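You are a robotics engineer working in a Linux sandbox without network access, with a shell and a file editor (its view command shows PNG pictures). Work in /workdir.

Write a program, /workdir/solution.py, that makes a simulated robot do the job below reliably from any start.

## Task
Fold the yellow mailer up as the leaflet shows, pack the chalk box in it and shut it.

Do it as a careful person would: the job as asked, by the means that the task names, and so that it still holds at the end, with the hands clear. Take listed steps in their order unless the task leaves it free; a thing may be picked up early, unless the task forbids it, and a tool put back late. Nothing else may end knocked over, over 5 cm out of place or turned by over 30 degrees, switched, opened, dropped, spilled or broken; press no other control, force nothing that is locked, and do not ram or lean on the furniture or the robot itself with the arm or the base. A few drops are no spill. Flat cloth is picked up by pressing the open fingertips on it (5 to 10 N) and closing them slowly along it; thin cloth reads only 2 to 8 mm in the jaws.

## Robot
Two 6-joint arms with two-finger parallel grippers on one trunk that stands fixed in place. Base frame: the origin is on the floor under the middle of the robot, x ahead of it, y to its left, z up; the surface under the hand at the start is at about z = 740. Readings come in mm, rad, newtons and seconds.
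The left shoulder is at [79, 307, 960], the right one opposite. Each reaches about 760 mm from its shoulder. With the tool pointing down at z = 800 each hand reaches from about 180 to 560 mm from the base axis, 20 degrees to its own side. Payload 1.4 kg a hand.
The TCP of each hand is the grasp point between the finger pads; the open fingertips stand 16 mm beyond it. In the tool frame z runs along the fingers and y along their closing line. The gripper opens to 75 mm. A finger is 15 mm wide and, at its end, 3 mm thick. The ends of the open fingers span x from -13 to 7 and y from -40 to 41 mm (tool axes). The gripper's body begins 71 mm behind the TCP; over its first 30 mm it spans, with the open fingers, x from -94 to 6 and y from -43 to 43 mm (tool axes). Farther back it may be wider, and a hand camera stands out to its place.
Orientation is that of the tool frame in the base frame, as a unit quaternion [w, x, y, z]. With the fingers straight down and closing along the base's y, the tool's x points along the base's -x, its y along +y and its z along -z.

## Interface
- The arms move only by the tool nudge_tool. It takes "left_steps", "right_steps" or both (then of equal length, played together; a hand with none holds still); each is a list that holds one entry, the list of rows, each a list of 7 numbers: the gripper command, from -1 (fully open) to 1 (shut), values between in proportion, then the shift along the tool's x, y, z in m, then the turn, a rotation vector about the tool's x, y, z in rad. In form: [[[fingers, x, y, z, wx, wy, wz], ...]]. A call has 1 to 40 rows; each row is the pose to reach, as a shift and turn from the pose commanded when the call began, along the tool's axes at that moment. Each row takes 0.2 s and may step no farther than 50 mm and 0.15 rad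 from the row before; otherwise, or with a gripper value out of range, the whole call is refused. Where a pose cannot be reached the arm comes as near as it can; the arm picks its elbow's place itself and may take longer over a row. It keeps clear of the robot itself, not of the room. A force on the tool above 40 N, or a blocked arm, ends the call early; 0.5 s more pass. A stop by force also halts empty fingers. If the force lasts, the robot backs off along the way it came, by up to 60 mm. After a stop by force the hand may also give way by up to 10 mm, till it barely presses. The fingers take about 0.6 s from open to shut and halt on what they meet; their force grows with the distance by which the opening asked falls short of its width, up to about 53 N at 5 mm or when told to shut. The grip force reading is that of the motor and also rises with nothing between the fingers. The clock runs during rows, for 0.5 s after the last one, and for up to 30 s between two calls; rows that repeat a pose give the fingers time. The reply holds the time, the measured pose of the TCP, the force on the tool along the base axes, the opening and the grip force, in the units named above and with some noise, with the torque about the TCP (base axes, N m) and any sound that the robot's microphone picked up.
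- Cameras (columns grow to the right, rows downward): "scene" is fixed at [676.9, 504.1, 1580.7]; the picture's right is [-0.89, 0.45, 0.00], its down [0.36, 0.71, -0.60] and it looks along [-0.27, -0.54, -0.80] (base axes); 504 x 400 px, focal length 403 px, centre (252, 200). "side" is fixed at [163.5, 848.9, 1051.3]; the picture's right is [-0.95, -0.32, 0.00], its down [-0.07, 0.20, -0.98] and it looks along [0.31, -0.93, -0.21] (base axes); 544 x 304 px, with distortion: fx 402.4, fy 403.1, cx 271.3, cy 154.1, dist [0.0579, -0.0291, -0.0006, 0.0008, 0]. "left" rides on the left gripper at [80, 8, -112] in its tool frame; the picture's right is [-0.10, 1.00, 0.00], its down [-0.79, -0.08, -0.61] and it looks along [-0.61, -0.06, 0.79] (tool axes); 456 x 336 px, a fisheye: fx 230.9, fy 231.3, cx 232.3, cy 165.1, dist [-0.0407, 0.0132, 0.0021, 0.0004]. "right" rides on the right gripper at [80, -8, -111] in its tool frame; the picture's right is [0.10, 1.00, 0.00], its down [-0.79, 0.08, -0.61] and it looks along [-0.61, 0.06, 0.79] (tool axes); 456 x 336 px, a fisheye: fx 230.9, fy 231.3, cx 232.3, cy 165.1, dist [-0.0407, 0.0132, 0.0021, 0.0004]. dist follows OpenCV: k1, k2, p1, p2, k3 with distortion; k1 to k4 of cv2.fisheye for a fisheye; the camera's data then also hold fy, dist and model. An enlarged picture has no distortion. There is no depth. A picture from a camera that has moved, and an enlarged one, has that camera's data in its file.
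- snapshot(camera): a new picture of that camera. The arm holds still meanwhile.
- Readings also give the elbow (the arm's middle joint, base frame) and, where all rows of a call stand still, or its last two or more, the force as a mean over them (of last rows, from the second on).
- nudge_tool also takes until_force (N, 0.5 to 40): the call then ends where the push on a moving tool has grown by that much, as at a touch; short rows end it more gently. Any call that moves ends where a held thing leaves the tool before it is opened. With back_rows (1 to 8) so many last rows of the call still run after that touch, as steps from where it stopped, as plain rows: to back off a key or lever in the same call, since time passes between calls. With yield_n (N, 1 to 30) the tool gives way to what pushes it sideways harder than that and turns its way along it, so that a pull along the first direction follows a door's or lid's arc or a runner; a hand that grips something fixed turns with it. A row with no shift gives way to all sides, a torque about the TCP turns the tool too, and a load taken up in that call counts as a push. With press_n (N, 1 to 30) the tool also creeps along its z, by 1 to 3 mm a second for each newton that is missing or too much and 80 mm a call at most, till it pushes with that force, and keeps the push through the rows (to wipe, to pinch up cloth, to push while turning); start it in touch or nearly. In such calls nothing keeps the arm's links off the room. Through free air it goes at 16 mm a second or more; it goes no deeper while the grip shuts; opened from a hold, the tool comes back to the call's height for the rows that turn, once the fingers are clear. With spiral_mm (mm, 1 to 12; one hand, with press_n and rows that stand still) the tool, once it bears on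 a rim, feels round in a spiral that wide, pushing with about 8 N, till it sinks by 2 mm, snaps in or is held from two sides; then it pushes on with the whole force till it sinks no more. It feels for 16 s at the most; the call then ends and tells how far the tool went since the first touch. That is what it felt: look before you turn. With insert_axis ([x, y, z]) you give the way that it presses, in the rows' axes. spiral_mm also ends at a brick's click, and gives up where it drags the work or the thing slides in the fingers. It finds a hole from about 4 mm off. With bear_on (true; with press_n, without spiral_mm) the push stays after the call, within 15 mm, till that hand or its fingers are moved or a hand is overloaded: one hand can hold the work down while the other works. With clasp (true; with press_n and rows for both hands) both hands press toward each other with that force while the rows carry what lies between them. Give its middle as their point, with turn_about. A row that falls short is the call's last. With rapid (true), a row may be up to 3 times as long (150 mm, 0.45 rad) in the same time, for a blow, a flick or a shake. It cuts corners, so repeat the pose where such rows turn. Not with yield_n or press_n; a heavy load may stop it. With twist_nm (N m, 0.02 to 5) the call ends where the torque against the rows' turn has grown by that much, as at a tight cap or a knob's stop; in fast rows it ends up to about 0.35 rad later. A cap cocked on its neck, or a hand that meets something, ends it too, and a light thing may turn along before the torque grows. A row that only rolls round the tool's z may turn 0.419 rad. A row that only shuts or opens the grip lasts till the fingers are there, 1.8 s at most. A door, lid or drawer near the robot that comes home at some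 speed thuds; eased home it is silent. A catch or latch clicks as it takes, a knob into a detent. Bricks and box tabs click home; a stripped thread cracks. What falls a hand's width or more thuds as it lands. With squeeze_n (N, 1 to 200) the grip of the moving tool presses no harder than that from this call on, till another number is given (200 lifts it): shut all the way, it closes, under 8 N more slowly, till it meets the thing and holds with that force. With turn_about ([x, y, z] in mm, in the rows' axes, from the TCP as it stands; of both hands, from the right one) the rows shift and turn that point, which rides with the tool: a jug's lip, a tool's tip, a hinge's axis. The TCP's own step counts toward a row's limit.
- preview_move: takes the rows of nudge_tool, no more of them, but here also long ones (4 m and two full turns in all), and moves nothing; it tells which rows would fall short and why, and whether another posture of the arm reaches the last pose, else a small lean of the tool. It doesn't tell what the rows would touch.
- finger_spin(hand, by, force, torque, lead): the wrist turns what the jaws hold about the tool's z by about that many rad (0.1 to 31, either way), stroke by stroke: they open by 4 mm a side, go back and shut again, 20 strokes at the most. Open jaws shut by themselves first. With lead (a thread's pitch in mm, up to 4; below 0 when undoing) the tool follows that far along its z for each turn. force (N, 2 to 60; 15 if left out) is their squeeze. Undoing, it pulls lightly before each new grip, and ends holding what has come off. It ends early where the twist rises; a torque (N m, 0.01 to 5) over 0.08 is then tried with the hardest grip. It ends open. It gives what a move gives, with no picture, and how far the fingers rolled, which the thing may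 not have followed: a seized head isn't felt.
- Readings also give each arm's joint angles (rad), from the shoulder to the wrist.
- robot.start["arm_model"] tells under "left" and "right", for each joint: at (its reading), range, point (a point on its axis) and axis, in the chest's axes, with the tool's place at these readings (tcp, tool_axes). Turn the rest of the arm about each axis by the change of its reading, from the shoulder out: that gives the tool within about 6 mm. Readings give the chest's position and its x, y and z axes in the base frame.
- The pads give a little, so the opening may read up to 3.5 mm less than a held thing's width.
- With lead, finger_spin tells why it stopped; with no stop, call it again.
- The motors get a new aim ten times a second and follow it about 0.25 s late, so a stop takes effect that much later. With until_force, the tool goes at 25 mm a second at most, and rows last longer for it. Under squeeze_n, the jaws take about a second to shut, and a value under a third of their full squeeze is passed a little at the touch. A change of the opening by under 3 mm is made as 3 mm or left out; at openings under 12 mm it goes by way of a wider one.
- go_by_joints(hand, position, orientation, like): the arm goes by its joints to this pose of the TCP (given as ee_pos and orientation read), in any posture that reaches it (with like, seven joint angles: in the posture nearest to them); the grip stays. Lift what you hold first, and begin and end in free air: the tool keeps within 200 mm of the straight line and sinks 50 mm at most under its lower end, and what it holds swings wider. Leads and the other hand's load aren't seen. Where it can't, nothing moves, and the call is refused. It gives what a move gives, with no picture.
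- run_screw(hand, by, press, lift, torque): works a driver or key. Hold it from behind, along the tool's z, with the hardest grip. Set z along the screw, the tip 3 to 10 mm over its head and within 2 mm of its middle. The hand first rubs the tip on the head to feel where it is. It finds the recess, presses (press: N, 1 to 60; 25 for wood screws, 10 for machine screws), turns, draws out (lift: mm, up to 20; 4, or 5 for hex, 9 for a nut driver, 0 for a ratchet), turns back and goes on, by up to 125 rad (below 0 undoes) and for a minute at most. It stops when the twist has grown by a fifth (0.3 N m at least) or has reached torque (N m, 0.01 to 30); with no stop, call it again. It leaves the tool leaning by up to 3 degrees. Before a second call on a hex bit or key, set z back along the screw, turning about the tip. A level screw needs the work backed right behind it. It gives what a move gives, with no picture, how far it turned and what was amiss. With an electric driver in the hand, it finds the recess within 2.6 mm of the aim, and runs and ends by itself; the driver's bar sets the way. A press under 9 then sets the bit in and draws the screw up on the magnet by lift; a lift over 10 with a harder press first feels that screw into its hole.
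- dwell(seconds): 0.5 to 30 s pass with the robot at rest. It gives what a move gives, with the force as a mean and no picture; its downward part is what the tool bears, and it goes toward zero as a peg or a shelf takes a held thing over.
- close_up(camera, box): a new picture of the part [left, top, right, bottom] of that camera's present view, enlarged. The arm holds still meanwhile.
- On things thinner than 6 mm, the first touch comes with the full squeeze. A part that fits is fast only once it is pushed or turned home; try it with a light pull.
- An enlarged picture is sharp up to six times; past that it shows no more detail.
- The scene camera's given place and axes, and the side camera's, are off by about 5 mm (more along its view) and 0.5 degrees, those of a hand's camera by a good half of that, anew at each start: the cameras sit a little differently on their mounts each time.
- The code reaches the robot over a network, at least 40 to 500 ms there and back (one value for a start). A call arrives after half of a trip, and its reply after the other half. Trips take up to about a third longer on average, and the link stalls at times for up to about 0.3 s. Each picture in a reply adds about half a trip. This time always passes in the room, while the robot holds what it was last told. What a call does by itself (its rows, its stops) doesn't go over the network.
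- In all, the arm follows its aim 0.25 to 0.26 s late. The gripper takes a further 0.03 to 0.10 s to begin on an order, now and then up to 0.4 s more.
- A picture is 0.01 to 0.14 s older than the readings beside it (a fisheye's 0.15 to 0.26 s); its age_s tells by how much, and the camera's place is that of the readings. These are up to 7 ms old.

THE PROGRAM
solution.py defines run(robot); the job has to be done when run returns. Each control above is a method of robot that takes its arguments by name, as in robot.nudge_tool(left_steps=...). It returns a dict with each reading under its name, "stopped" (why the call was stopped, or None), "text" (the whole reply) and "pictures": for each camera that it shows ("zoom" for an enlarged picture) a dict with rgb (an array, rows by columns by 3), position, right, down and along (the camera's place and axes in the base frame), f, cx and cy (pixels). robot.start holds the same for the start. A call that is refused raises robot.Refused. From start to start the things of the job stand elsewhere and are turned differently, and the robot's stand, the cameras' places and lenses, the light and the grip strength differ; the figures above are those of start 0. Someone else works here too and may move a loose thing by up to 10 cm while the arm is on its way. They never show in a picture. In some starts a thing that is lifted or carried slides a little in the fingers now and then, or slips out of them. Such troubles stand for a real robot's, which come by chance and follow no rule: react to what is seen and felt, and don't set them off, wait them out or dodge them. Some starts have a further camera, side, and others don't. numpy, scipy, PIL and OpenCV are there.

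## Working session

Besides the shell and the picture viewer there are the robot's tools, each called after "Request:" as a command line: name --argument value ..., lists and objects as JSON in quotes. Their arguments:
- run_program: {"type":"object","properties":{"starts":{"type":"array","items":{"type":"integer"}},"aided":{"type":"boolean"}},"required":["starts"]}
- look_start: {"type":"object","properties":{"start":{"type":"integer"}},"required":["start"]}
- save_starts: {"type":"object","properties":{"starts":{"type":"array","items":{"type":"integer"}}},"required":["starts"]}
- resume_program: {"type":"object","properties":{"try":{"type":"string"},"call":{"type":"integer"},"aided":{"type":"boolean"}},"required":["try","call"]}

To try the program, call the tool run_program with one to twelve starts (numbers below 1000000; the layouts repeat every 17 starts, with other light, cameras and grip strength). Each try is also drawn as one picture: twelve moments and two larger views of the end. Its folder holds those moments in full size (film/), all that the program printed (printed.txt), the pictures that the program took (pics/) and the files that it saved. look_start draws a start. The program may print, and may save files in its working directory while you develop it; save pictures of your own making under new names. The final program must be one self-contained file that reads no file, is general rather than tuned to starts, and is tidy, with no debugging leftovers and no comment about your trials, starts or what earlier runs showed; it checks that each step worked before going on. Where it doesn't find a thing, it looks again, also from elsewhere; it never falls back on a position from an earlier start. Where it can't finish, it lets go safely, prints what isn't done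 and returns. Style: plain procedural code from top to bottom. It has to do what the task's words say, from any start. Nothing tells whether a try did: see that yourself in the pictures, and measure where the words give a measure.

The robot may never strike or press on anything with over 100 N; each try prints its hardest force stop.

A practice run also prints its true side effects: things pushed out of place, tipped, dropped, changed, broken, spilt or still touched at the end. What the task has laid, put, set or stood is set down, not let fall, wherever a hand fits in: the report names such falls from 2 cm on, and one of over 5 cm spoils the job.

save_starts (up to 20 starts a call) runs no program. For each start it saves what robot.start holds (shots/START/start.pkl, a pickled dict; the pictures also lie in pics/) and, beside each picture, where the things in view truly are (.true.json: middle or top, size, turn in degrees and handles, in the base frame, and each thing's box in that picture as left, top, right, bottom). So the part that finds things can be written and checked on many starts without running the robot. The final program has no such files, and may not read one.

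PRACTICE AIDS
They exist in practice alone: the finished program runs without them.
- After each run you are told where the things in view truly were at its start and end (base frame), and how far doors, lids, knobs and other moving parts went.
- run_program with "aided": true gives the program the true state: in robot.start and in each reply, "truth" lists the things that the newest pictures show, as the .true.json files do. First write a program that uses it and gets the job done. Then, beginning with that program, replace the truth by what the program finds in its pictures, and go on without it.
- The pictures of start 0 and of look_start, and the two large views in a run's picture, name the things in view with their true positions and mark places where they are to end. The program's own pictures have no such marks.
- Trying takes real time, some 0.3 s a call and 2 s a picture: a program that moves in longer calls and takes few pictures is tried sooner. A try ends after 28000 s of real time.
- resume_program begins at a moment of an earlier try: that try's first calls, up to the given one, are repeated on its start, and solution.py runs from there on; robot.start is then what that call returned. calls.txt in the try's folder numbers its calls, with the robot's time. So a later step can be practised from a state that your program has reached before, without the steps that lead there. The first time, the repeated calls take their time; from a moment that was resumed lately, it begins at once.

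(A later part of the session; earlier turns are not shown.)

Request:
run_program --starts '[1,3,5,10,14,16]' --aided true

```text
start 1: the program ran to its end; ended at 100 s after 38 calls; force stops 1, the hardest at 40 N; side effects: none; picture: runs/059_start1/film.png
truly, at the start (base frame, mm): yellow mailer middle [265.0, 226.0, 741.0], turned -117.0 degrees; chalk box middle [259.0, -53.0, 752.0], turned 126.0 degrees; yellow mailer inside top [269.0, 224.0, 742.0], turned -117.0 degrees; yellow mailer left wall top middle [334.0, 359.0, 741.0], turned to 0.0 degrees (shut 90.0, open 0.0); yellow mailer left outer wall middle [321.0, 334.0, 741.0], turned to 0.0 degrees (shut 90.0, open 0.0); yellow mailer right back ear middle [283.0, 84.0, 741.0], turned to 0.0 degrees (shut 90.0, open 0.0); yellow mailer left inner wall middle [346.0, 384.0, 741.0], turned to 0.0 degrees (shut 90.0, open 0.0); yellow mailer right wall top middle [196.0, 92.0, 741.0], turned to 0.0 degrees (shut 90.0, open 0.0); yellow mailer right inner wall middle [184.0, 67.0, 741.0], turned to 0.0 degrees (shut 90.0, open 0.0); yellow mailer left back ear middle [390.0, 294.0, 741.0], turned to 0.0 degrees (shut 90.0, open 0.0); yellow mailer right outer wall middle [209.0, 117.0, 741.0], turned to 0.0 degrees (shut 90.0, open 0.0); yellow mailer left front ear middle [247.0, 367.0, 741.0], turned to -0.0 degrees (shut 90.0, open 0.0); yellow mailer right lid wing middle [363.0, 55.0, 741.0], turned to 0.0 degrees (shut 90.0, open 0.0); yellow mailer back wall middle [338.0, 188.0, 741.0], turned to -0.0 degrees (shut 90.0, open 0.0); yellow mailer left lid wing middle [461.0, 245.0, 741.0], turned to 0.0 degrees (shut 90.0, open 0.0); yellow mailer right front ear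 middle [140.0, 158.0, 741.0], turned to -0.0 degrees (shut 90.0, open 0.0)
truly, at the end (base frame, mm): yellow mailer middle [265.0, 226.0, 741.0], turned -117.0 degrees; chalk box middle [259.0, -53.0, 752.0], turned 126.0 degrees; yellow mailer inside top [269.0, 224.0, 742.0], turned -117.0 degrees; yellow mailer right back ear middle [283.0, 84.0, 741.0], turned to 0.0 degrees (shut 90.0, open 0.0); yellow mailer right inner wall middle [184.0, 67.0, 741.0], turned to 0.0 degrees (shut 90.0, open 0.0); yellow mailer right lid wing middle [363.0, 55.0, 741.0], turned to 0.0 degrees (shut 90.0, open 0.0); yellow mailer right wall top middle [196.0, 92.0, 741.0], turned to 0.0 degrees (shut 90.0, open 0.0); yellow mailer right outer wall middle [209.0, 117.0, 741.0], turned to 0.0 degrees (shut 90.0, open 0.0); yellow mailer left outer wall middle [321.0, 334.0, 741.0], turned to 0.0 degrees (shut 90.0, open 0.0); yellow mailer left wall top middle [334.0, 359.0, 741.0], turned to 0.0 degrees (shut 90.0, open 0.0); yellow mailer right front ear middle [140.0, 158.0, 741.0], turned to -0.0 degrees (shut 90.0, open 0.0); yellow mailer left inner wall middle [346.0, 384.0, 741.0], turned to 0.0 degrees (shut 90.0, open 0.0); yellow mailer left front ear middle [247.0, 367.0, 741.0], turned to -0.0 degrees (shut 90.0, open 0.0); yellow mailer left back ear middle [390.0, 294.0, 741.0], turned to 0.0 degrees (shut 90.0, open 0.0); yellow mailer lid middle [410.0, 151.0, 741.0], turned to -0.0 degrees (shut 90.0, open 0.0); yellow mailer back wall middle [338.0, 188.0, 741.0], turned to -0.0 degrees (shut 90.0, open 0.0)
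truly, parts that move: yellow mailer left wall top turns from 90 (shut) to 0 (open) degrees: 0 at the start, 0 to 0 on the way, 0 at the end; yellow mailer left outer wall turns from 90 (shut) to 0 (open) degrees: 0 at the start, 0 to 0 on the way, 0 at the end; yellow mailer right back ear turns from 90 (shut) to 0 (open) degrees: 0 at the start, 0 to 0 on the way, 0 at the end; yellow mailer left inner wall turns from 90 (shut) to 0 (open) degrees: 0 at the start, 0 to 0 on the way, 0 at the end; yellow mailer right wall top turns from 90 (shut) to 0 (open) degrees: 0 at the start, 0 to 0 on the way, 0 at the end; yellow mailer right inner wall turns from 90 (shut) to 0 (open) degrees: 0 at the start, 0 to 0 on the way, 0 at the end; yellow mailer left back ear turns from 90 (shut) to 0 (open) degrees: 0 at the start, 0 to 0 on the way, 0 at the end; yellow mailer right outer wall turns from 90 (shut) to 0 (open) degrees: 0 at the start, 0 to 0 on the way, 0 at the end
failed

start 3: the program ran to its end; ended at 95 s after 41 calls; force stops 0; side effects: none; picture: runs/059_start3/film.png
truly, at the start (base frame, mm): yellow mailer middle [247.0, 77.0, 741.0], turned -91.0 degrees; chalk box middle [404.0, -200.0, 752.0], turned 35.0 degrees; yellow mailer inside top [251.0, 77.0, 742.0], turned -91.0 degrees; yellow mailer left back ear middle [331.0, 192.0, 741.0], turned to 0.0 degrees (shut 90.0, open 0.0); yellow mailer back wall middle [329.0, 75.0, 741.0], turned to -0.0 degrees (shut 90.0, open 0.0); yellow mailer left outer wall middle [251.0, 199.0, 741.0], turned to 0.0 degrees (shut 90.0, open 0.0); yellow mailer left wall top middle [251.0, 227.0, 741.0], turned to 0.0 degrees (shut 90.0, open 0.0); yellow mailer left lid wing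 middle [415.0, 179.0, 741.0], turned to 0.0 degrees (shut 90.0, open 0.0); yellow mailer lid middle [410.0, 73.0, 741.0], turned to -0.0 degrees (shut 90.0, open 0.0); yellow mailer left inner wall middle [252.0, 255.0, 741.0], turned to 0.0 degrees (shut 90.0, open 0.0); yellow mailer left front ear middle [170.0, 197.0, 741.0], turned to -0.0 degrees (shut 90.0, open 0.0); yellow mailer front wall middle [166.0, 79.0, 741.0], turned to 0.0 degrees (shut 90.0, open 0.0); yellow mailer right back ear middle [325.0, -43.0, 741.0], turned to 0.0 degrees (shut 90.0, open 0.0); yellow mailer tuck flap middle [488.0, 71.0, 741.0], turned to -0.0 degrees (shut 90.0, open 0.0); yellow mailer right outer wall middle [244.0, -45.0, 741.0], turned to 0.0 degrees (shut 90.0, open 0.0); yellow mailer right lid wing middle [410.0, -34.0, 741.0], turned to 0.0 degrees (shut 90.0, open 0.0)
truly, at the end (base frame, mm): yellow mailer middle [247.0, 77.0, 741.0], turned -91.0 degrees; chalk box middle [548.0, -174.0, 752.0], turned 89.0 degrees; yellow mailer inside top [251.0, 77.0, 742.0], turned -91.0 degrees; yellow mailer left outer wall middle [251.0, 199.0, 741.0], turned to 0.0 degrees (shut 90.0, open 0.0); yellow mailer right outer wall middle [244.0, -45.0, 741.0], turned to 0.0 degrees (shut 90.0, open 0.0); yellow mailer left wall top middle [251.0, 227.0, 741.0], turned to 0.0 degrees (shut 90.0, open 0.0); yellow mailer right wall top middle [244.0, -74.0, 741.0], turned to 0.0 degrees (shut 90.0, open 0.0); yellow mailer right inner wall middle [243.0, -101.0, 741.0], turned to 0.0 degrees (shut 90.0, open 0.0); yellow mailer left inner wall middle [252.0, 255.0, 741.0], turned to 0.0 degrees (shut 90.0, open 0.0); yellow mailer left front ear middle [170.0, 197.0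, 741.0], turned to -0.0 degrees (shut 90.0, open 0.0); yellow mailer right back ear middle [325.0, -43.0, 741.0], turned to 0.0 degrees (shut 90.0, open 0.0); yellow mailer right front ear middle [164.0, -39.0, 741.0], turned to -0.0 degrees (shut 90.0, open 0.0); yellow mailer left back ear middle [331.0, 192.0, 741.0], turned to 0.0 degrees (shut 90.0, open 0.0); yellow mailer front wall middle [166.0, 79.0, 741.0], turned to 0.0 degrees (shut 90.0, open 0.0); yellow mailer back wall middle [329.0, 75.0, 741.0], turned to -0.0 degrees (shut 90.0, open 0.0); yellow mailer right lid wing middle [410.0, -34.0, 741.0], turned to 0.0 degrees (shut 90.0, open 0.0)
truly, parts that move: yellow mailer left back ear turns from 90 (shut) to 0 (open) degrees: 0 at the start, 0 to 0 on the way, 0 at the end; yellow mailer back wall turns from 90 (shut) to 0 (open) degrees: -0 at the start, -0 to -0 on the way, -0 at the end; yellow mailer left outer wall turns from 90 (shut) to 0 (open) degrees: 0 at the start, 0 to 0 on the way, 0 at the end; yellow mailer left wall top turns from 90 (shut) to 0 (open) degrees: 0 at the start, 0 to 0 on the way, 0 at the end; yellow mailer left lid wing turns from 90 (shut) to 0 (open) degrees: 0 at the start, 0 to 0 on the way, 0 at the end; yellow mailer lid turns from 90 (shut) to 0 (open) degrees: -0 at the start, -0 to -0 on the way, -0 at the end; yellow mailer left inner wall turns from 90 (shut) to 0 (open) degrees: 0 at the start, 0 to 0 on the way, 0 at the end; yellow mailer left front ear turns from 90 (shut) to 0 (open) degrees: -0 at the start, -0 to -0 on the way, -0 at the end

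start 5: the program ran to its end; ended at 97 s after 37 calls; force stops 0; side effects: none; picture: runs/059_start5/film.png
truly, at the start (base frame, mm): yellow mailer middle [456.0, 195.0, 741.0], turned -60.0 degrees; chalk box middle [515.0, -186.0, 752.0], turned 64.0 degrees; yellow mailer inside top [459.0, 197.0, 742.0], turned -60.0 degrees; yellow mailer left front ear middle [327.0, 257.0, 741.0], turned to -0.0 degrees (shut 90.0, open 0.0); yellow mailer left outer wall middle [395.0, 300.0, 741.0], turned to -0.0 degrees (shut 90.0, open 0.0); yellow mailer left wall top middle [381.0, 325.0, 741.0], turned to 0.0 degrees (shut 90.0, open 0.0); yellow mailer front wall middle [385.0, 154.0, 741.0], turned to 0.0 degrees (shut 90.0, open 0.0); yellow mailer left inner wall middle [367.0, 349.0, 741.0], turned to 0.0 degrees (shut 90.0, open 0.0); yellow mailer left back ear middle [466.0, 337.0, 741.0], turned to 0.0 degrees (shut 90.0, open 0.0); yellow mailer back wall middle [527.0, 236.0, 741.0], turned to -0.0 degrees (shut 90.0, open 0.0); yellow mailer right front ear middle [445.0, 53.0, 741.0], turned to -0.0 degrees (shut 90.0, open 0.0); yellow mailer right outer wall middle [517.0, 89.0, 741.0], turned to 0.0 degrees (shut 90.0, open 0.0); yellow mailer left lid wing middle [545.0, 370.0, 741.0], turned to 0.0 degrees (shut 90.0, open 0.0); yellow mailer right wall top middle [531.0, 65.0, 741.0], turned to 0.0 degrees (shut 90.0, open 0.0); yellow mailer lid middle [597.0, 276.0, 741.0], turned to -0.0 degrees (shut 90.0, open 0.0); yellow mailer right back ear middle [584.0, 133.0, 741.0], turned to 0.0 degrees (shut 90.0, open 0.0)
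truly, at the end (base frame, mm): yellow mailer middle [456.0, 195.0, 741.0], turned -60.0 degrees; chalk box middle [435.0, -136.0, 752.0], turned 62.0 degrees; yellow mailer inside top [459.0, 197.0, 742.0], turned -60.0 degrees; yellow mailer right inner wall middle [545.0, 41.0, 741.0], turned to 0.0 degrees (shut 90.0, open 0.0); yellow mailer left inner wall middle [367.0, 349.0, 741.0], turned to 0.0 degrees (shut 90.0, open 0.0); yellow mailer left wall top middle [381.0, 325.0, 741.0], turned to 0.0 degrees (shut 90.0, open 0.0); yellow mailer left front ear middle [327.0, 257.0, 741.0], turned to -0.0 degrees (shut 90.0, open 0.0); yellow mailer right front ear middle [445.0, 53.0, 741.0], turned to -0.0 degrees (shut 90.0, open 0.0); yellow mailer left outer wall middle [395.0, 300.0, 741.0], turned to -0.0 degrees (shut 90.0, open 0.0); yellow mailer right wall top middle [531.0, 65.0, 741.0], turned to 0.0 degrees (shut 90.0, open 0.0); yellow mailer right outer wall middle [517.0, 89.0, 741.0], turned to 0.0 degrees (shut 90.0, open 0.0); yellow mailer left back ear middle [466.0, 337.0, 741.0], turned to 0.0 degrees (shut 90.0, open 0.0); yellow mailer front wall middle [385.0, 154.0, 741.0], turned to 0.0 degrees (shut 90.0, open 0.0); yellow mailer right back ear middle [584.0, 133.0, 741.0], turned to 0.0 degrees (shut 90.0, open 0.0); yellow mailer back wall middle [527.0, 236.0, 741.0], turned to -0.0 degrees (shut 90.0, open 0.0); yellow mailer left lid wing middle [545.0, 370.0, 741.0], turned to 0.0 degrees (shut 90.0, open 0.0)
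truly, parts that move: yellow mailer left front ear turns from 90 (shut) to 0 (open) degrees: -0 at the start, -0 to -0 on the way, -0 at the end; yellow mailer left outer wall turns from 90 (shut) to 0 (open) degrees: -0 at the start, -0 to -0 on the way, -0 at the end; yellow mailer left wall top turns from 90 (shut) to 0 (open) degrees: 0 at the start, 0 to 0 on the way, 0 at the end; yellow mailer front wall turns from 90 (shut) to 0 (open) degrees: 0 at the start, 0 to 0 on the way, 0 at the end; yellow mailer left inner wall turns from 90 (shut) to 0 (open) degrees: 0 at the start, 0 to 0 on the way, 0 at the end; yellow mailer left back ear turns from 90 (shut) to 0 (open) degrees: 0 at the start, 0 to 0 on the way, 0 at the end; yellow mailer back wall turns from 90 (shut) to 0 (open) degrees: -0 at the start, -0 to -0 on the way, -0 at the end; yellow mailer right front ear turns from 90 (shut) to 0 (open) degrees: -0 at the start, -0 to -0 on the way, -0 at the end
failed

start 10: the program ran to its end; ended at 116 s after 48 calls; force stops 0; side effects: none; picture: runs/059_start10/film.png
truly, at the start (base frame, mm): yellow mailer middle [362.0, 154.0, 741.0], turned -51.0 degrees; chalk box middle [484.0, -80.0, 752.0], turned -121.0 degrees; yellow mailer inside top [365.0, 157.0, 742.0], turned -51.0 degrees; yellow mailer left outer wall middle [285.0, 249.0, 741.0], turned to 0.0 degrees (shut 90.0, open 0.0); yellow mailer left wall top middle [267.0, 271.0, 741.0], turned to 0.0 degrees (shut 90.0, open 0.0); yellow mailer left back ear middle [350.0, 296.0, 741.0], turned to 0.0 degrees (shut 90.0, open 0.0); yellow mailer left inner wall middle [250.0, 292.0, 741.0], turned to 0.0 degrees (shut 90.0, open 0.0); yellow mailer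 left front ear middle [225.0, 195.0, 741.0], turned to -0.0 degrees (shut 90.0, open 0.0); yellow mailer back wall middle [426.0, 206.0, 741.0], turned to -0.0 degrees (shut 90.0, open 0.0); yellow mailer left lid wing middle [423.0, 341.0, 741.0], turned to 0.0 degrees (shut 90.0, open 0.0); yellow mailer front wall middle [299.0, 103.0, 741.0], turned to 0.0 degrees (shut 90.0, open 0.0); yellow mailer lid middle [488.0, 257.0, 741.0], turned to -0.0 degrees (shut 90.0, open 0.0); yellow mailer right outer wall middle [439.0, 60.0, 741.0], turned to 0.0 degrees (shut 90.0, open 0.0); yellow mailer right back ear middle [499.0, 114.0, 741.0], turned to 0.0 degrees (shut 90.0, open 0.0); yellow mailer tuck flap middle [549.0, 306.0, 741.0], turned to -0.0 degrees (shut 90.0, open 0.0); tennis ball middle [487.0, 478.0, 773.0], turned 55.0 degrees
truly, at the end (base frame, mm): yellow mailer middle [362.0, 154.0, 741.0], turned -51.0 degrees; chalk box middle [559.0, -171.0, 752.0], turned -91.0 degrees; yellow mailer inside top [365.0, 157.0, 742.0], turned -51.0 degrees; yellow mailer front wall middle [299.0, 103.0, 741.0], turned to 0.0 degrees (shut 90.0, open 0.0); yellow mailer left back ear middle [350.0, 296.0, 741.0], turned to 0.0 degrees (shut 90.0, open 0.0); yellow mailer left outer wall middle [285.0, 249.0, 741.0], turned to 0.0 degrees (shut 90.0, open 0.0); yellow mailer left wall top middle [267.0, 271.0, 741.0], turned to 0.0 degrees (shut 90.0, open 0.0); yellow mailer right front ear middle [374.0, 12.0, 741.0], turned to -0.0 degrees (shut 90.0, open 0.0); yellow mailer left inner wall middle [250.0, 292.0, 741.0], turned to 0.0 degrees (shut 90.0, open 0.0); yellow mailer right outer wall middle [439.0, 60.0, 741.0], turned to 0.0 degrees (shut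 90.0, open 0.0); yellow mailer left lid wing middle [423.0, 341.0, 741.0], turned to 0.0 degrees (shut 90.0, open 0.0); yellow mailer back wall middle [426.0, 206.0, 741.0], turned to -0.0 degrees (shut 90.0, open 0.0); yellow mailer left front ear middle [225.0, 195.0, 741.0], turned to -0.0 degrees (shut 90.0, open 0.0); yellow mailer right wall top middle [457.0, 38.0, 741.0], turned to 0.0 degrees (shut 90.0, open 0.0); yellow mailer right inner wall middle [475.0, 16.0, 741.0], turned to 0.0 degrees (shut 90.0, open 0.0); yellow mailer lid middle [488.0, 257.0, 741.0], turned to -0.0 degrees (shut 90.0, open 0.0)
truly, parts that move: yellow mailer left outer wall turns from 90 (shut) to 0 (open) degrees: 0 at the start, 0 to 0 on the way, 0 at the end; yellow mailer left wall top turns from 90 (shut) to 0 (open) degrees: 0 at the start, 0 to 0 on the way, 0 at the end; yellow mailer left back ear turns from 90 (shut) to 0 (open) degrees: 0 at the start, 0 to 0 on the way, 0 at the end; yellow mailer left inner wall turns from 90 (shut) to 0 (open) degrees: 0 at the start, 0 to 0 on the way, 0 at the end; yellow mailer left front ear turns from 90 (shut) to 0 (open) degrees: -0 at the start, -0 to -0 on the way, -0 at the end; yellow mailer back wall turns from 90 (shut) to 0 (open) degrees: -0 at the start, -0 to -0 on the way, -0 at the end; yellow mailer left lid wing turns from 90 (shut) to 0 (open) degrees: 0 at the start, 0 to 0 on the way, 0 at the end; yellow mailer front wall turns from 90 (shut) to 0 (open) degrees: 0 at the start, 0 to 0 on the way, 0 at the end

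start 14: the program ran to its end; ended at 138 s after 50 calls; force stops 0; side effects: none; picture: runs/059_start14/film.png
truly, at the start (base frame, mm): yellow mailer middle [439.0, 271.0, 741.0], turned -111.0 degrees; chalk box middle [644.0, -101.0, 752.0], turned 151.0 degrees; yellow mailer inside top [443.0, 270.0, 742.0], turned -111.0 degrees; yellow mailer front wall middle [363.0, 300.0, 741.0], turned to 0.0 degrees (shut 90.0, open 0.0); yellow mailer left front ear middle [405.0, 410.0, 741.0], turned to -0.0 degrees (shut 90.0, open 0.0); yellow mailer left outer wall middle [482.0, 385.0, 741.0], turned to 0.0 degrees (shut 90.0, open 0.0); yellow mailer left wall top middle [492.0, 412.0, 741.0], turned to 0.0 degrees (shut 90.0, open 0.0); yellow mailer right front ear middle [323.0, 189.0, 741.0], turned to -0.0 degrees (shut 90.0, open 0.0); yellow mailer left inner wall middle [502.0, 438.0, 741.0], turned to 0.0 degrees (shut 90.0, open 0.0); yellow mailer back wall middle [516.0, 242.0, 741.0], turned to -0.0 degrees (shut 90.0, open 0.0); yellow mailer right outer wall middle [396.0, 157.0, 741.0], turned to 0.0 degrees (shut 90.0, open 0.0); yellow mailer left back ear middle [556.0, 353.0, 741.0], turned to 0.0 degrees (shut 90.0, open 0.0); yellow mailer right wall top middle [386.0, 130.0, 741.0], turned to 0.0 degrees (shut 90.0, open 0.0); yellow mailer right inner wall middle [377.0, 104.0, 741.0], turned to 0.0 degrees (shut 90.0, open 0.0); yellow mailer right back ear middle [473.0, 133.0, 741.0], turned to 0.0 degrees (shut 90.0, open 0.0); yellow mailer lid middle [592.0, 214.0, 741.0], turned to -0.0 degrees (shut 90.0, open 0.0)
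truly, at the end (base frame, mm): yellow mailer middle [439.0, 271.0, 741.0], turned -111.0 degrees; chalk box middle [558.0, -168.0, 752.0], turned -90.0 degrees; yellow mailer inside top [443.0, 270.0, 742.0], turned -111.0 degrees; yellow mailer right inner wall middle [377.0, 104.0, 741.0], turned to 0.0 degrees (shut 90.0, open 0.0); yellow mailer right back ear middle [473.0, 133.0, 741.0], turned to 0.0 degrees (shut 90.0, open 0.0); yellow mailer right wall top middle [386.0, 130.0, 741.0], turned to 0.0 degrees (shut 90.0, open 0.0); yellow mailer right outer wall middle [396.0, 157.0, 741.0], turned to 0.0 degrees (shut 90.0, open 0.0); yellow mailer right lid wing middle [556.0, 113.0, 741.0], turned to 0.0 degrees (shut 90.0, open 0.0); yellow mailer left front ear middle [405.0, 410.0, 741.0], turned to -0.0 degrees (shut 90.0, open 0.0); yellow mailer right front ear middle [323.0, 189.0, 741.0], turned to -0.0 degrees (shut 90.0, open 0.0); yellow mailer left outer wall middle [482.0, 385.0, 741.0], turned to 0.0 degrees (shut 90.0, open 0.0); yellow mailer left wall top middle [492.0, 412.0, 741.0], turned to 0.0 degrees (shut 90.0, open 0.0); yellow mailer front wall middle [363.0, 300.0, 741.0], turned to 0.0 degrees (shut 90.0, open 0.0); yellow mailer left inner wall middle [502.0, 438.0, 741.0], turned to 0.0 degrees (shut 90.0, open 0.0); yellow mailer back wall middle [516.0, 242.0, 741.0], turned to -0.0 degrees (shut 90.0, open 0.0); yellow mailer left back ear middle [556.0, 353.0, 741.0], turned to 0.0 degrees (shut 90.0, open 0.0)
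truly, parts that move: yellow mailer front wall turns from 90 (shut) to 0 (open) degrees: 0 at the start, 0 to 0 on the way, 0 at the end; yellow mailer left front ear turns from 90 (shut) to 0 (open) degrees: -0 at the start, -0 to -0 on the way, -0 at the end; yellow mailer left outer wall turns from 90 (shut) to 0 (open) degrees: 0 at the start, 0 to 0 on the way, 0 at the end; yellow mailer left wall top turns from 90 (shut) to 0 (open) degrees: 0 at the start, 0 to 0 on the way, 0 at the end; yellow mailer right front ear turns from 90 (shut) to 0 (open) degrees: -0 at the start, -0 to -0 on the way, -0 at the end; yellow mailer left inner wall turns from 90 (shut) to 0 (open) degrees: 0 at the start, 0 to 0 on the way, 0 at the end; yellow mailer back wall turns from 90 (shut) to 0 (open) degrees: -0 at the start, -0 to -0 on the way, -0 at the end; yellow mailer right outer wall turns from 90 (shut) to 0 (open) degrees: 0 at the start, 0 to 0 on the way, 0 at the end

start 16: the program ran to its end; ended at 42 s after 18 calls; force stops 0; side effects: none; picture: runs/059_start16/film.png
truly, at the start (base frame, mm): yellow mailer middle [341.0, 119.0, 741.0], turned -111.0 degrees; chalk box middle [399.0, -85.0, 753.0], turned -126.0 degrees; yellow mailer inside top [345.0, 118.0, 742.0], turned -111.0 degrees; yellow mailer left front ear middle [309.0, 258.0, 741.0], turned to -0.0 degrees (shut 90.0, open 0.0); yellow mailer left outer wall middle [385.0, 233.0, 741.0], turned to 0.0 degrees (shut 90.0, open 0.0); yellow mailer left wall top middle [396.0, 259.0, 741.0], turned to 0.0 degrees (shut 90.0, open 0.0); yellow mailer front wall middle [265.0, 149.0, 741.0], turned to 0.0 degrees (shut 90.0, open 0.0); yellow mailer left inner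 wall middle [406.0, 285.0, 741.0], turned to 0.0 degrees (shut 90.0, open 0.0); yellow mailer left back ear middle [459.0, 200.0, 741.0], turned to 0.0 degrees (shut 90.0, open 0.0); yellow mailer back wall middle [417.0, 89.0, 741.0], turned to -0.0 degrees (shut 90.0, open 0.0); yellow mailer right front ear middle [223.0, 39.0, 741.0], turned to -0.0 degrees (shut 90.0, open 0.0); yellow mailer left lid wing middle [533.0, 158.0, 741.0], turned to 0.0 degrees (shut 90.0, open 0.0); yellow mailer right outer wall middle [296.0, 6.0, 741.0], turned to 0.0 degrees (shut 90.0, open 0.0); yellow mailer lid middle [493.0, 60.0, 741.0], turned to 0.0 degrees (shut 90.0, open 0.0); yellow mailer right wall top middle [286.0, -21.0, 741.0], turned to -0.0 degrees (shut 90.0, open 0.0); yellow mailer right back ear middle [373.0, -20.0, 741.0], turned to 0.0 degrees (shut 90.0, open 0.0)
truly, at the end (base frame, mm): yellow mailer middle [341.0, 119.0, 741.0], turned -111.0 degrees; chalk box middle [399.0, -85.0, 753.0], turned -126.0 degrees; yellow mailer inside top [345.0, 118.0, 742.0], turned -111.0 degrees; yellow mailer right inner wall middle [276.0, -47.0, 741.0], turned to -0.0 degrees (shut 90.0, open 0.0); yellow mailer right wall top middle [286.0, -21.0, 741.0], turned to -0.0 degrees (shut 90.0, open 0.0); yellow mailer left front ear middle [309.0, 258.0, 741.0], turned to -0.0 degrees (shut 90.0, open 0.0); yellow mailer right outer wall middle [296.0, 6.0, 741.0], turned to 0.0 degrees (shut 90.0, open 0.0); yellow mailer right front ear middle [223.0, 39.0, 741.0], turned to -0.0 degrees (shut 90.0, open 0.0); yellow mailer front wall middle [265.0, 149.0, 741.0], turned to 0.0 degrees (shut 90.0, open 0.0); yellow mailer right back ear middle [373.0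, -20.0, 741.0], turned to 0.0 degrees (shut 90.0, open 0.0); yellow mailer left outer wall middle [385.0, 233.0, 741.0], turned to 0.0 degrees (shut 90.0, open 0.0); yellow mailer left wall top middle [396.0, 259.0, 741.0], turned to 0.0 degrees (shut 90.0, open 0.0); yellow mailer left inner wall middle [406.0, 285.0, 741.0], turned to 0.0 degrees (shut 90.0, open 0.0); yellow mailer right lid wing middle [456.0, -40.0, 741.0], turned to -0.0 degrees (shut 90.0, open 0.0); yellow mailer left back ear middle [459.0, 200.0, 741.0], turned to 0.0 degrees (shut 90.0, open 0.0); yellow mailer back wall middle [417.0, 89.0, 741.0], turned to -0.0 degrees (shut 90.0, open 0.0)
truly, parts that move: yellow mailer left front ear turns from 90 (shut) to 0 (open) degrees: -0 at the start, -0 to -0 on the way, -0 at the end; yellow mailer left outer wall turns from 90 (shut) to 0 (open) degrees: 0 at the start, 0 to 0 on the way, 0 at the end; yellow mailer left wall top turns from 90 (shut) to 0 (open) degrees: 0 at the start, 0 to 0 on the way, 0 at the end; yellow mailer front wall turns from 90 (shut) to 0 (open) degrees: 0 at the start, 0 to 0 on the way, 0 at the end; yellow mailer left inner wall turns from 90 (shut) to 0 (open) degrees: 0 at the start, 0 to 0 on the way, 0 at the end; yellow mailer left back ear turns from 90 (shut) to 0 (open) degrees: 0 at the start, 0 to 0 on the way, 0 at the end; yellow mailer back wall turns from 90 (shut) to 0 (open) degrees: -0 at the start, -0 to -0 on the way, -0 at the end; yellow mailer right front ear turns from 90 (shut) to 0 (open) degrees: -0 at the start, -0 to -0 on the way, -0 at the end
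failed
```

```bash
cd /workdir; for d in $(ls -d runs/* | tail -6); do echo $d; cut -c1-260 $d/log.txt; done
```

```text
runs/059_start1
== find call 0 t 0 real 0
0 blank score 2.00
0 found M[281 209] -20 err[22.2 -7.3] 7.1 
== cal call 2 t 0 real 20
57 survey 15 misfits [2 1 2 2 2 2 2 3 3 5 3 2 1 3 2]
57 cal M[257 235] -25 err[-11.3 5.1] 2.0 
left [-1.25, -0.12, 0.04, 1.85, 3.02, -5.71, 0.31, 2.15, 5.83, 0.03, -0.13, 0.07, -0.0, 0.06, 0.09, 0.67, 0.59, 0.02, 1.19, -3.75, -1.89, -0.47, -0.66, 0.09]
right [1.94, -1.08, 0.1, -3.75, 0.2, 0.65, 0.02, -6.15, -0.02, -0.2, 0.16, 0.14, 0.0, 0.07, 0.07, 0.44, 0.35, 0.05, -1.21, 3.75, 1.29, -0.64, -0.19, 0.1]
81 scene True [-39.5 -12.5 -2.3]
== chalk call 27 t 81 real 162
84 chalk right [270.4 -44.6 114.5 -6.2] worst 11.9
90 chalk right [261.6 -45.3 128.5 -2.5] worst 1.5
97 chalk right [262.3 -42.7 128.2 -1.5] worst 1.7
97 over chalk [0.6 2.5] | R[123 -252 63] F[-1 -1 0] op74.9
STOP stopped in row 5 (right hand): the force on the tool passed its limit at 40 N (the readings are from after the
Traceback (most recent call last):
  File "solution.py", line 1059, in run
    checkpoint('chalk'); set_chalk_aside()
                         ~~~~~~~~~~~~~~~^^
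  File "solution.py", line 943, in set_chalk_aside
    chalk, grip = pick_up_chalk(h, CHALK_REST, (15, 30, 45, 0))
                  ~~~~~~~~~~~~~^^^^^^^^^^^^^^^^^^^^^^^^^^^^^^^^
  File "solution.py", line 928, in pick_up_chalk
    move({h: settle(h, shifted(chalk, z=45) @ grip, tries=1) @ chalk @ grip}, step=12)
    ~~~~^^^^^^^^^^^^^^^^^^^^^^^^^^^^^^^^^^^^^^^^^^^^^^^^^^^^^^^^^^^^^^^^^^^^^^^^^^^^^^
  File "solution.py", line 327, in move
    play({h: rows[h] + rows[h][-1:] * hold for h in rows}, **options)
    ~~~~^^^^^^^^^^^^^^^^^^^^^^^^^^^^^^^^^^^^^^^^^^^^^^^^^^^^^^^^^^^^^
  File "solution.py", line 346, in play
    need('left the' in stopped and not carrying, 'the arm was stopped: ' + stopped)
    ~~~~^^^^^^^^^^^^^^^^^^^^^^^^^^^^^^^^^^^^^^^^^^^^^^^^^^^^^^^^^^^^^^^^^^^^^^^^^^^
  File "solution.py", line 31, in need
    raise Setback(trouble)
<run_path>.Setback: the arm was stopped: stopped in row 5 (right hand): the force on the tool passed its limit at 40 N (the readings are from after the stop); the commanded pose is now the measured one

runs/059_start10
== find call 0 t 0 real 0
0 blank score 1.53
0 found M[378 143] 40 err[5.1 -18.3] 1.2 
== cal call 2 t 0 real 14
59 survey 17 misfits [3 5 3 1 1 5 3 5 2 3 3 2 3 2 2 3 2]
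59 cal M[344 161] 40 err[-9.6 16.3] 0.7 
left [0.09, -0.6, -0.19, 4.07, 2.67, -3.86, -2.26, -2.1, -1.31, -0.23, 0.01, 0.24, -0.0, 0.07, 0.12, 0.56, 0.42, 0.02, 0.07, -3.36, -5.72, 0.08, -0.55, 0.01]
right [0.41, 0.74, -0.4, 3.34, -0.66, -0.6, -0.87, 0.72, 0.54, -0.18, 0.13, 0.11, 0.0, 0.01, 0.08, 0.25, 0.27, 0.0, -0.15, 3.36, -1.43, -0.44, -0.98, 0.01]
88 scene True [-10.2 6.6 -12.4]
== chalk call 30 t 88 real 167
92 chalk right [466.8 -71.4 57.9 -3.2] worst 5.6
94 chalk right [468.3 -74.6 60.8 -2.4] worst 2.4
98 chalk right [468.4 -74.1 58.5 -2.3] worst 1.6
98 over chalk [0.1 0.4] | R[-55 -260 59] F[3 -1 0] op74.9
   chalk now [559.0, -170.0, 768.0] -92.0 0
   chalk now [559.0, -171.0, 756.0] -92.0 1
   chalk now [559.0, -171.0, 752.0] -91.0 0
116 look (np.float64(532.0), np.float64(29.0)) M[344 161] 40 err[-0. 0.3] -0.0 
== end call 48 t 116 real 204
runs/059_start14
== find call 0 t 0 real 0
0 blank score 2.22
0 found M[445 283] -21 err[0.8 12.9] -0.5 
== cal call 2 t 0 real 18
68 survey 15 misfits [1 3 2 3 3 2 3 2 2 4 2 2 3 3 2]
68 cal M[423 269] -21 err[-14.7 -7.8] -0.2 
left [-0.63, -0.32, 0.59, 3.34, -1.5, -0.41, -1.01, 3.21, -1.08, 0.02, 0.02, 0.07, -0.0, 0.05, 0.05, 0.72, 0.97, -0.02, 0.36, -0.51, -4.18, -0.03, -1.06, 0.04]
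right [0.51, -0.74, -0.5, 4.21, 1.22, -0.2, -0.74, 2.66, -0.64, -0.18, 0.02, 0.06, 0.0, 0.05, 0.1, 0.46, 0.19, 0.02, -0.46, 0.53, -4.29, -0.25, -0.27, 0.03]
94 scene True [-17. 12.1 -10.8]
== chalk call 28 t 94 real 176
108 chalk right [631. -103.1 152. -3. ] worst 2.4
114 chalk right [628.4 -101.2 -28.8 -1.9] worst 1.8
114 over chalk [-2.7 1.9] | R[326 -275 60] F[2 2 -1] op74.9
   chalk now [558.0, -168.0, 762.0] -90.0 0
   chalk now [558.0, -168.0, 752.0] -90.0 0
136 look (np.float64(571.0), np.float64(46.0)) M[423 270] -21 err[-0.4 0.6] 0.0 
== end call 50 t 136 real 230
runs/059_start16
== find call 0 t 0 real 0
0 blank score 1.79
0 found M[333 122] -21 err[-8.3 -0.1] 0.1 
== cal call 2 t 0 real 20
KEY left hand out of reach, approached as far as the arm can  4: the arm would meet the robot's body; short by 2.0 mm and 0.14 rad)
Traceback (most recent call last):
  File "solution.py", line 1055, in run
    checkpoint('cal'); calibrate(); note('cal ' + compare())
                       ~~~~~~~~~^^
  File "solution.py", line 809, in calibrate
    survey, misfits = survey_blank()
                      ~~~~~~~~~~~~^^
  File "solution.py", line 792, in survey_blank
    travel(goals, dict.fromkeys(goals, 0), hold=2)
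    ~~~~~~^^^^^^^^^^^^^^^^^^^^^^^^^^^^^^^^^^^^^^^^
  File "solution.py", line 378, in travel
    regain_aim(h)
    ~~~~~~~~~~^^^
  File "solution.py", line 371, in regain_aim
    take_reading(S.robot.go_by_joints(hand=h, position=S.aim[h][:3, 3].tolist(), orientation=[w, x, y, z],
                 ~~~~~~~~~~~~~~~~~~~~^^^^^^^^^^^^^^^^^^^^^^^^^^^^^^^^^^^^^^^^^^^^^^^^^^^^^^^^^^^^^^^^^^^^^
  File "solution.py", line 1000, in call
    r = getattr(s.r, name)(**kw); D.calls += 1; D.clock = r.get('clock', getattr(D, 'clock', 0)); absorb(r)
Refused: it found no way there; nothing moved

runs/059_start3
== find call 0 t 0 real 0
0 blank score 2.32
0 found M[255 79] -1 err[8.1 2.9] 0.0 
== cal call 2 t 0 real 17
50 survey 14 misfits [2 3 3 5 2 2 1 3 2 3 4 3 2 2]
50 cal M[241 80] -1 err[-6.4 3.3] 0.4 
left [0.15, -0.09, -0.14, 1.87, 2.84, -4.84, -0.51, -1.6, -1.72, -0.17, -0.32, -0.06, -0.0, 0.06, 0.08, 0.51, 0.66, -0.01, 0.37, -8.13, -5.11, -0.43, -0.85, 0.03]
right [1.34, -0.28, 0.38, 0.02, 2.84, -1.53, 0.33, -1.31, -6.87, -0.09, 0.2, 0.1, 0.0, 0.06, 0.05, 0.41, 0.25, 0.03, -0.46, 8.18, -1.08, -0.24, -0.71, 0.04]
70 scene True [-3.5 9.3 -6.9]
== chalk call 25 t 70 real 139
73 chalk right [399.9 -193.4 35.7 -2. ] worst 2.0
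78 chalk right [400. -195.5 34.7 -1.9] worst 1.6
78 over chalk [0.1 -2.1] | R[165 -270 61] F[2 0 -1] op74.7
   chalk now [546.0, -174.0, 770.0] 89.0 0
   chalk now [548.0, -174.0, 758.0] 89.0 1
   chalk now [548.0, -174.0, 752.0] 89.0 0
94 look (np.float64(645.0), np.float64(29.0)) M[241 80] -1 err[-0.4 -0.1] 0.0 
== end call 41 t 94 real 176
runs/059_start5
== find call 0 t 0 real 0
0 blank score 1.79
0 found M[454 186] 30 err[-6.2 -6.4] 0.3 
== cal call 2 t 0 real 13
54 survey 15 misfits [4 2 5 1 3 3 3 4 3 2 2 3 2 3 1]
54 cal M[443 197] 30 err[-10.1 8.6] 0.2 
left [0.4, 0.41, -0.17, 2.62, 2.14, 1.97, -3.08, -0.71, 1.6, -0.03, -0.08, -0.0, 0.0, 0.04, 0.1, 0.5, 0.48, 0.01, -0.15, 0.07, -3.11, -0.11, -1.17, -0.02]
right [0.19, 0.37, 0.4, 1.96, -0.35, 2.3, -2.52, -1.88, 0.76, -0.09, -0.05, 0.16, 0.0, -0.0, 0.07, 0.22, 0.19, 0.02, 0.07, -0.06, -1.2, -0.39, -0.69, 0.01]
79 scene True [-15.8 15.2 -17.1]
== chalk call 27 t 79 real 152
82 chalk right [490.5 -199.5 68.3 -15.2] worst 17.1
84 chalk right [502.4 -183. 64.1 -1.8] worst 2.2
88 chalk right [502.4 -185.1 63.8 -2.2] worst 1.9
88 over chalk [0. -2.1] | R[-138 -358 66] F[0 1 0] op74.5
   chalk now [456.0, -149.0, 752.0] 62.0 0
   chalk now [435.0, -136.0, 752.0] 62.0 0
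Traceback (most recent call last):
  File "solution.py", line 1059, in run
    checkpoint('chalk'); set_chalk_aside()
                         ~~~~~~~~~~~~~~~^^
  File "solution.py", line 943, in set_chalk_aside
    chalk, grip = pick_up_chalk(h, CHALK_REST, (15, 30, 45, 0))
                  ~~~~~~~~~~~~~^^^^^^^^^^^^^^^^^^^^^^^^^^^^^^^^
  File "solution.py", line 930, in pick_up_chalk
    need(abs(opening(h) - CHALK[1]) < 7, 'the chalk box is not in the fingers')
    ~~~~^^^^^^^^^^^^^^^^^^^^^^^^^^^^^^^^^^^^^^^^^^^^^^^^^^^^^^^^^^^^^^^^^^^^^^^
  File "solution.py", line 31, in need
    raise Setback(trouble)
<run_path>.Setback: the chalk box is not in the fingers
```

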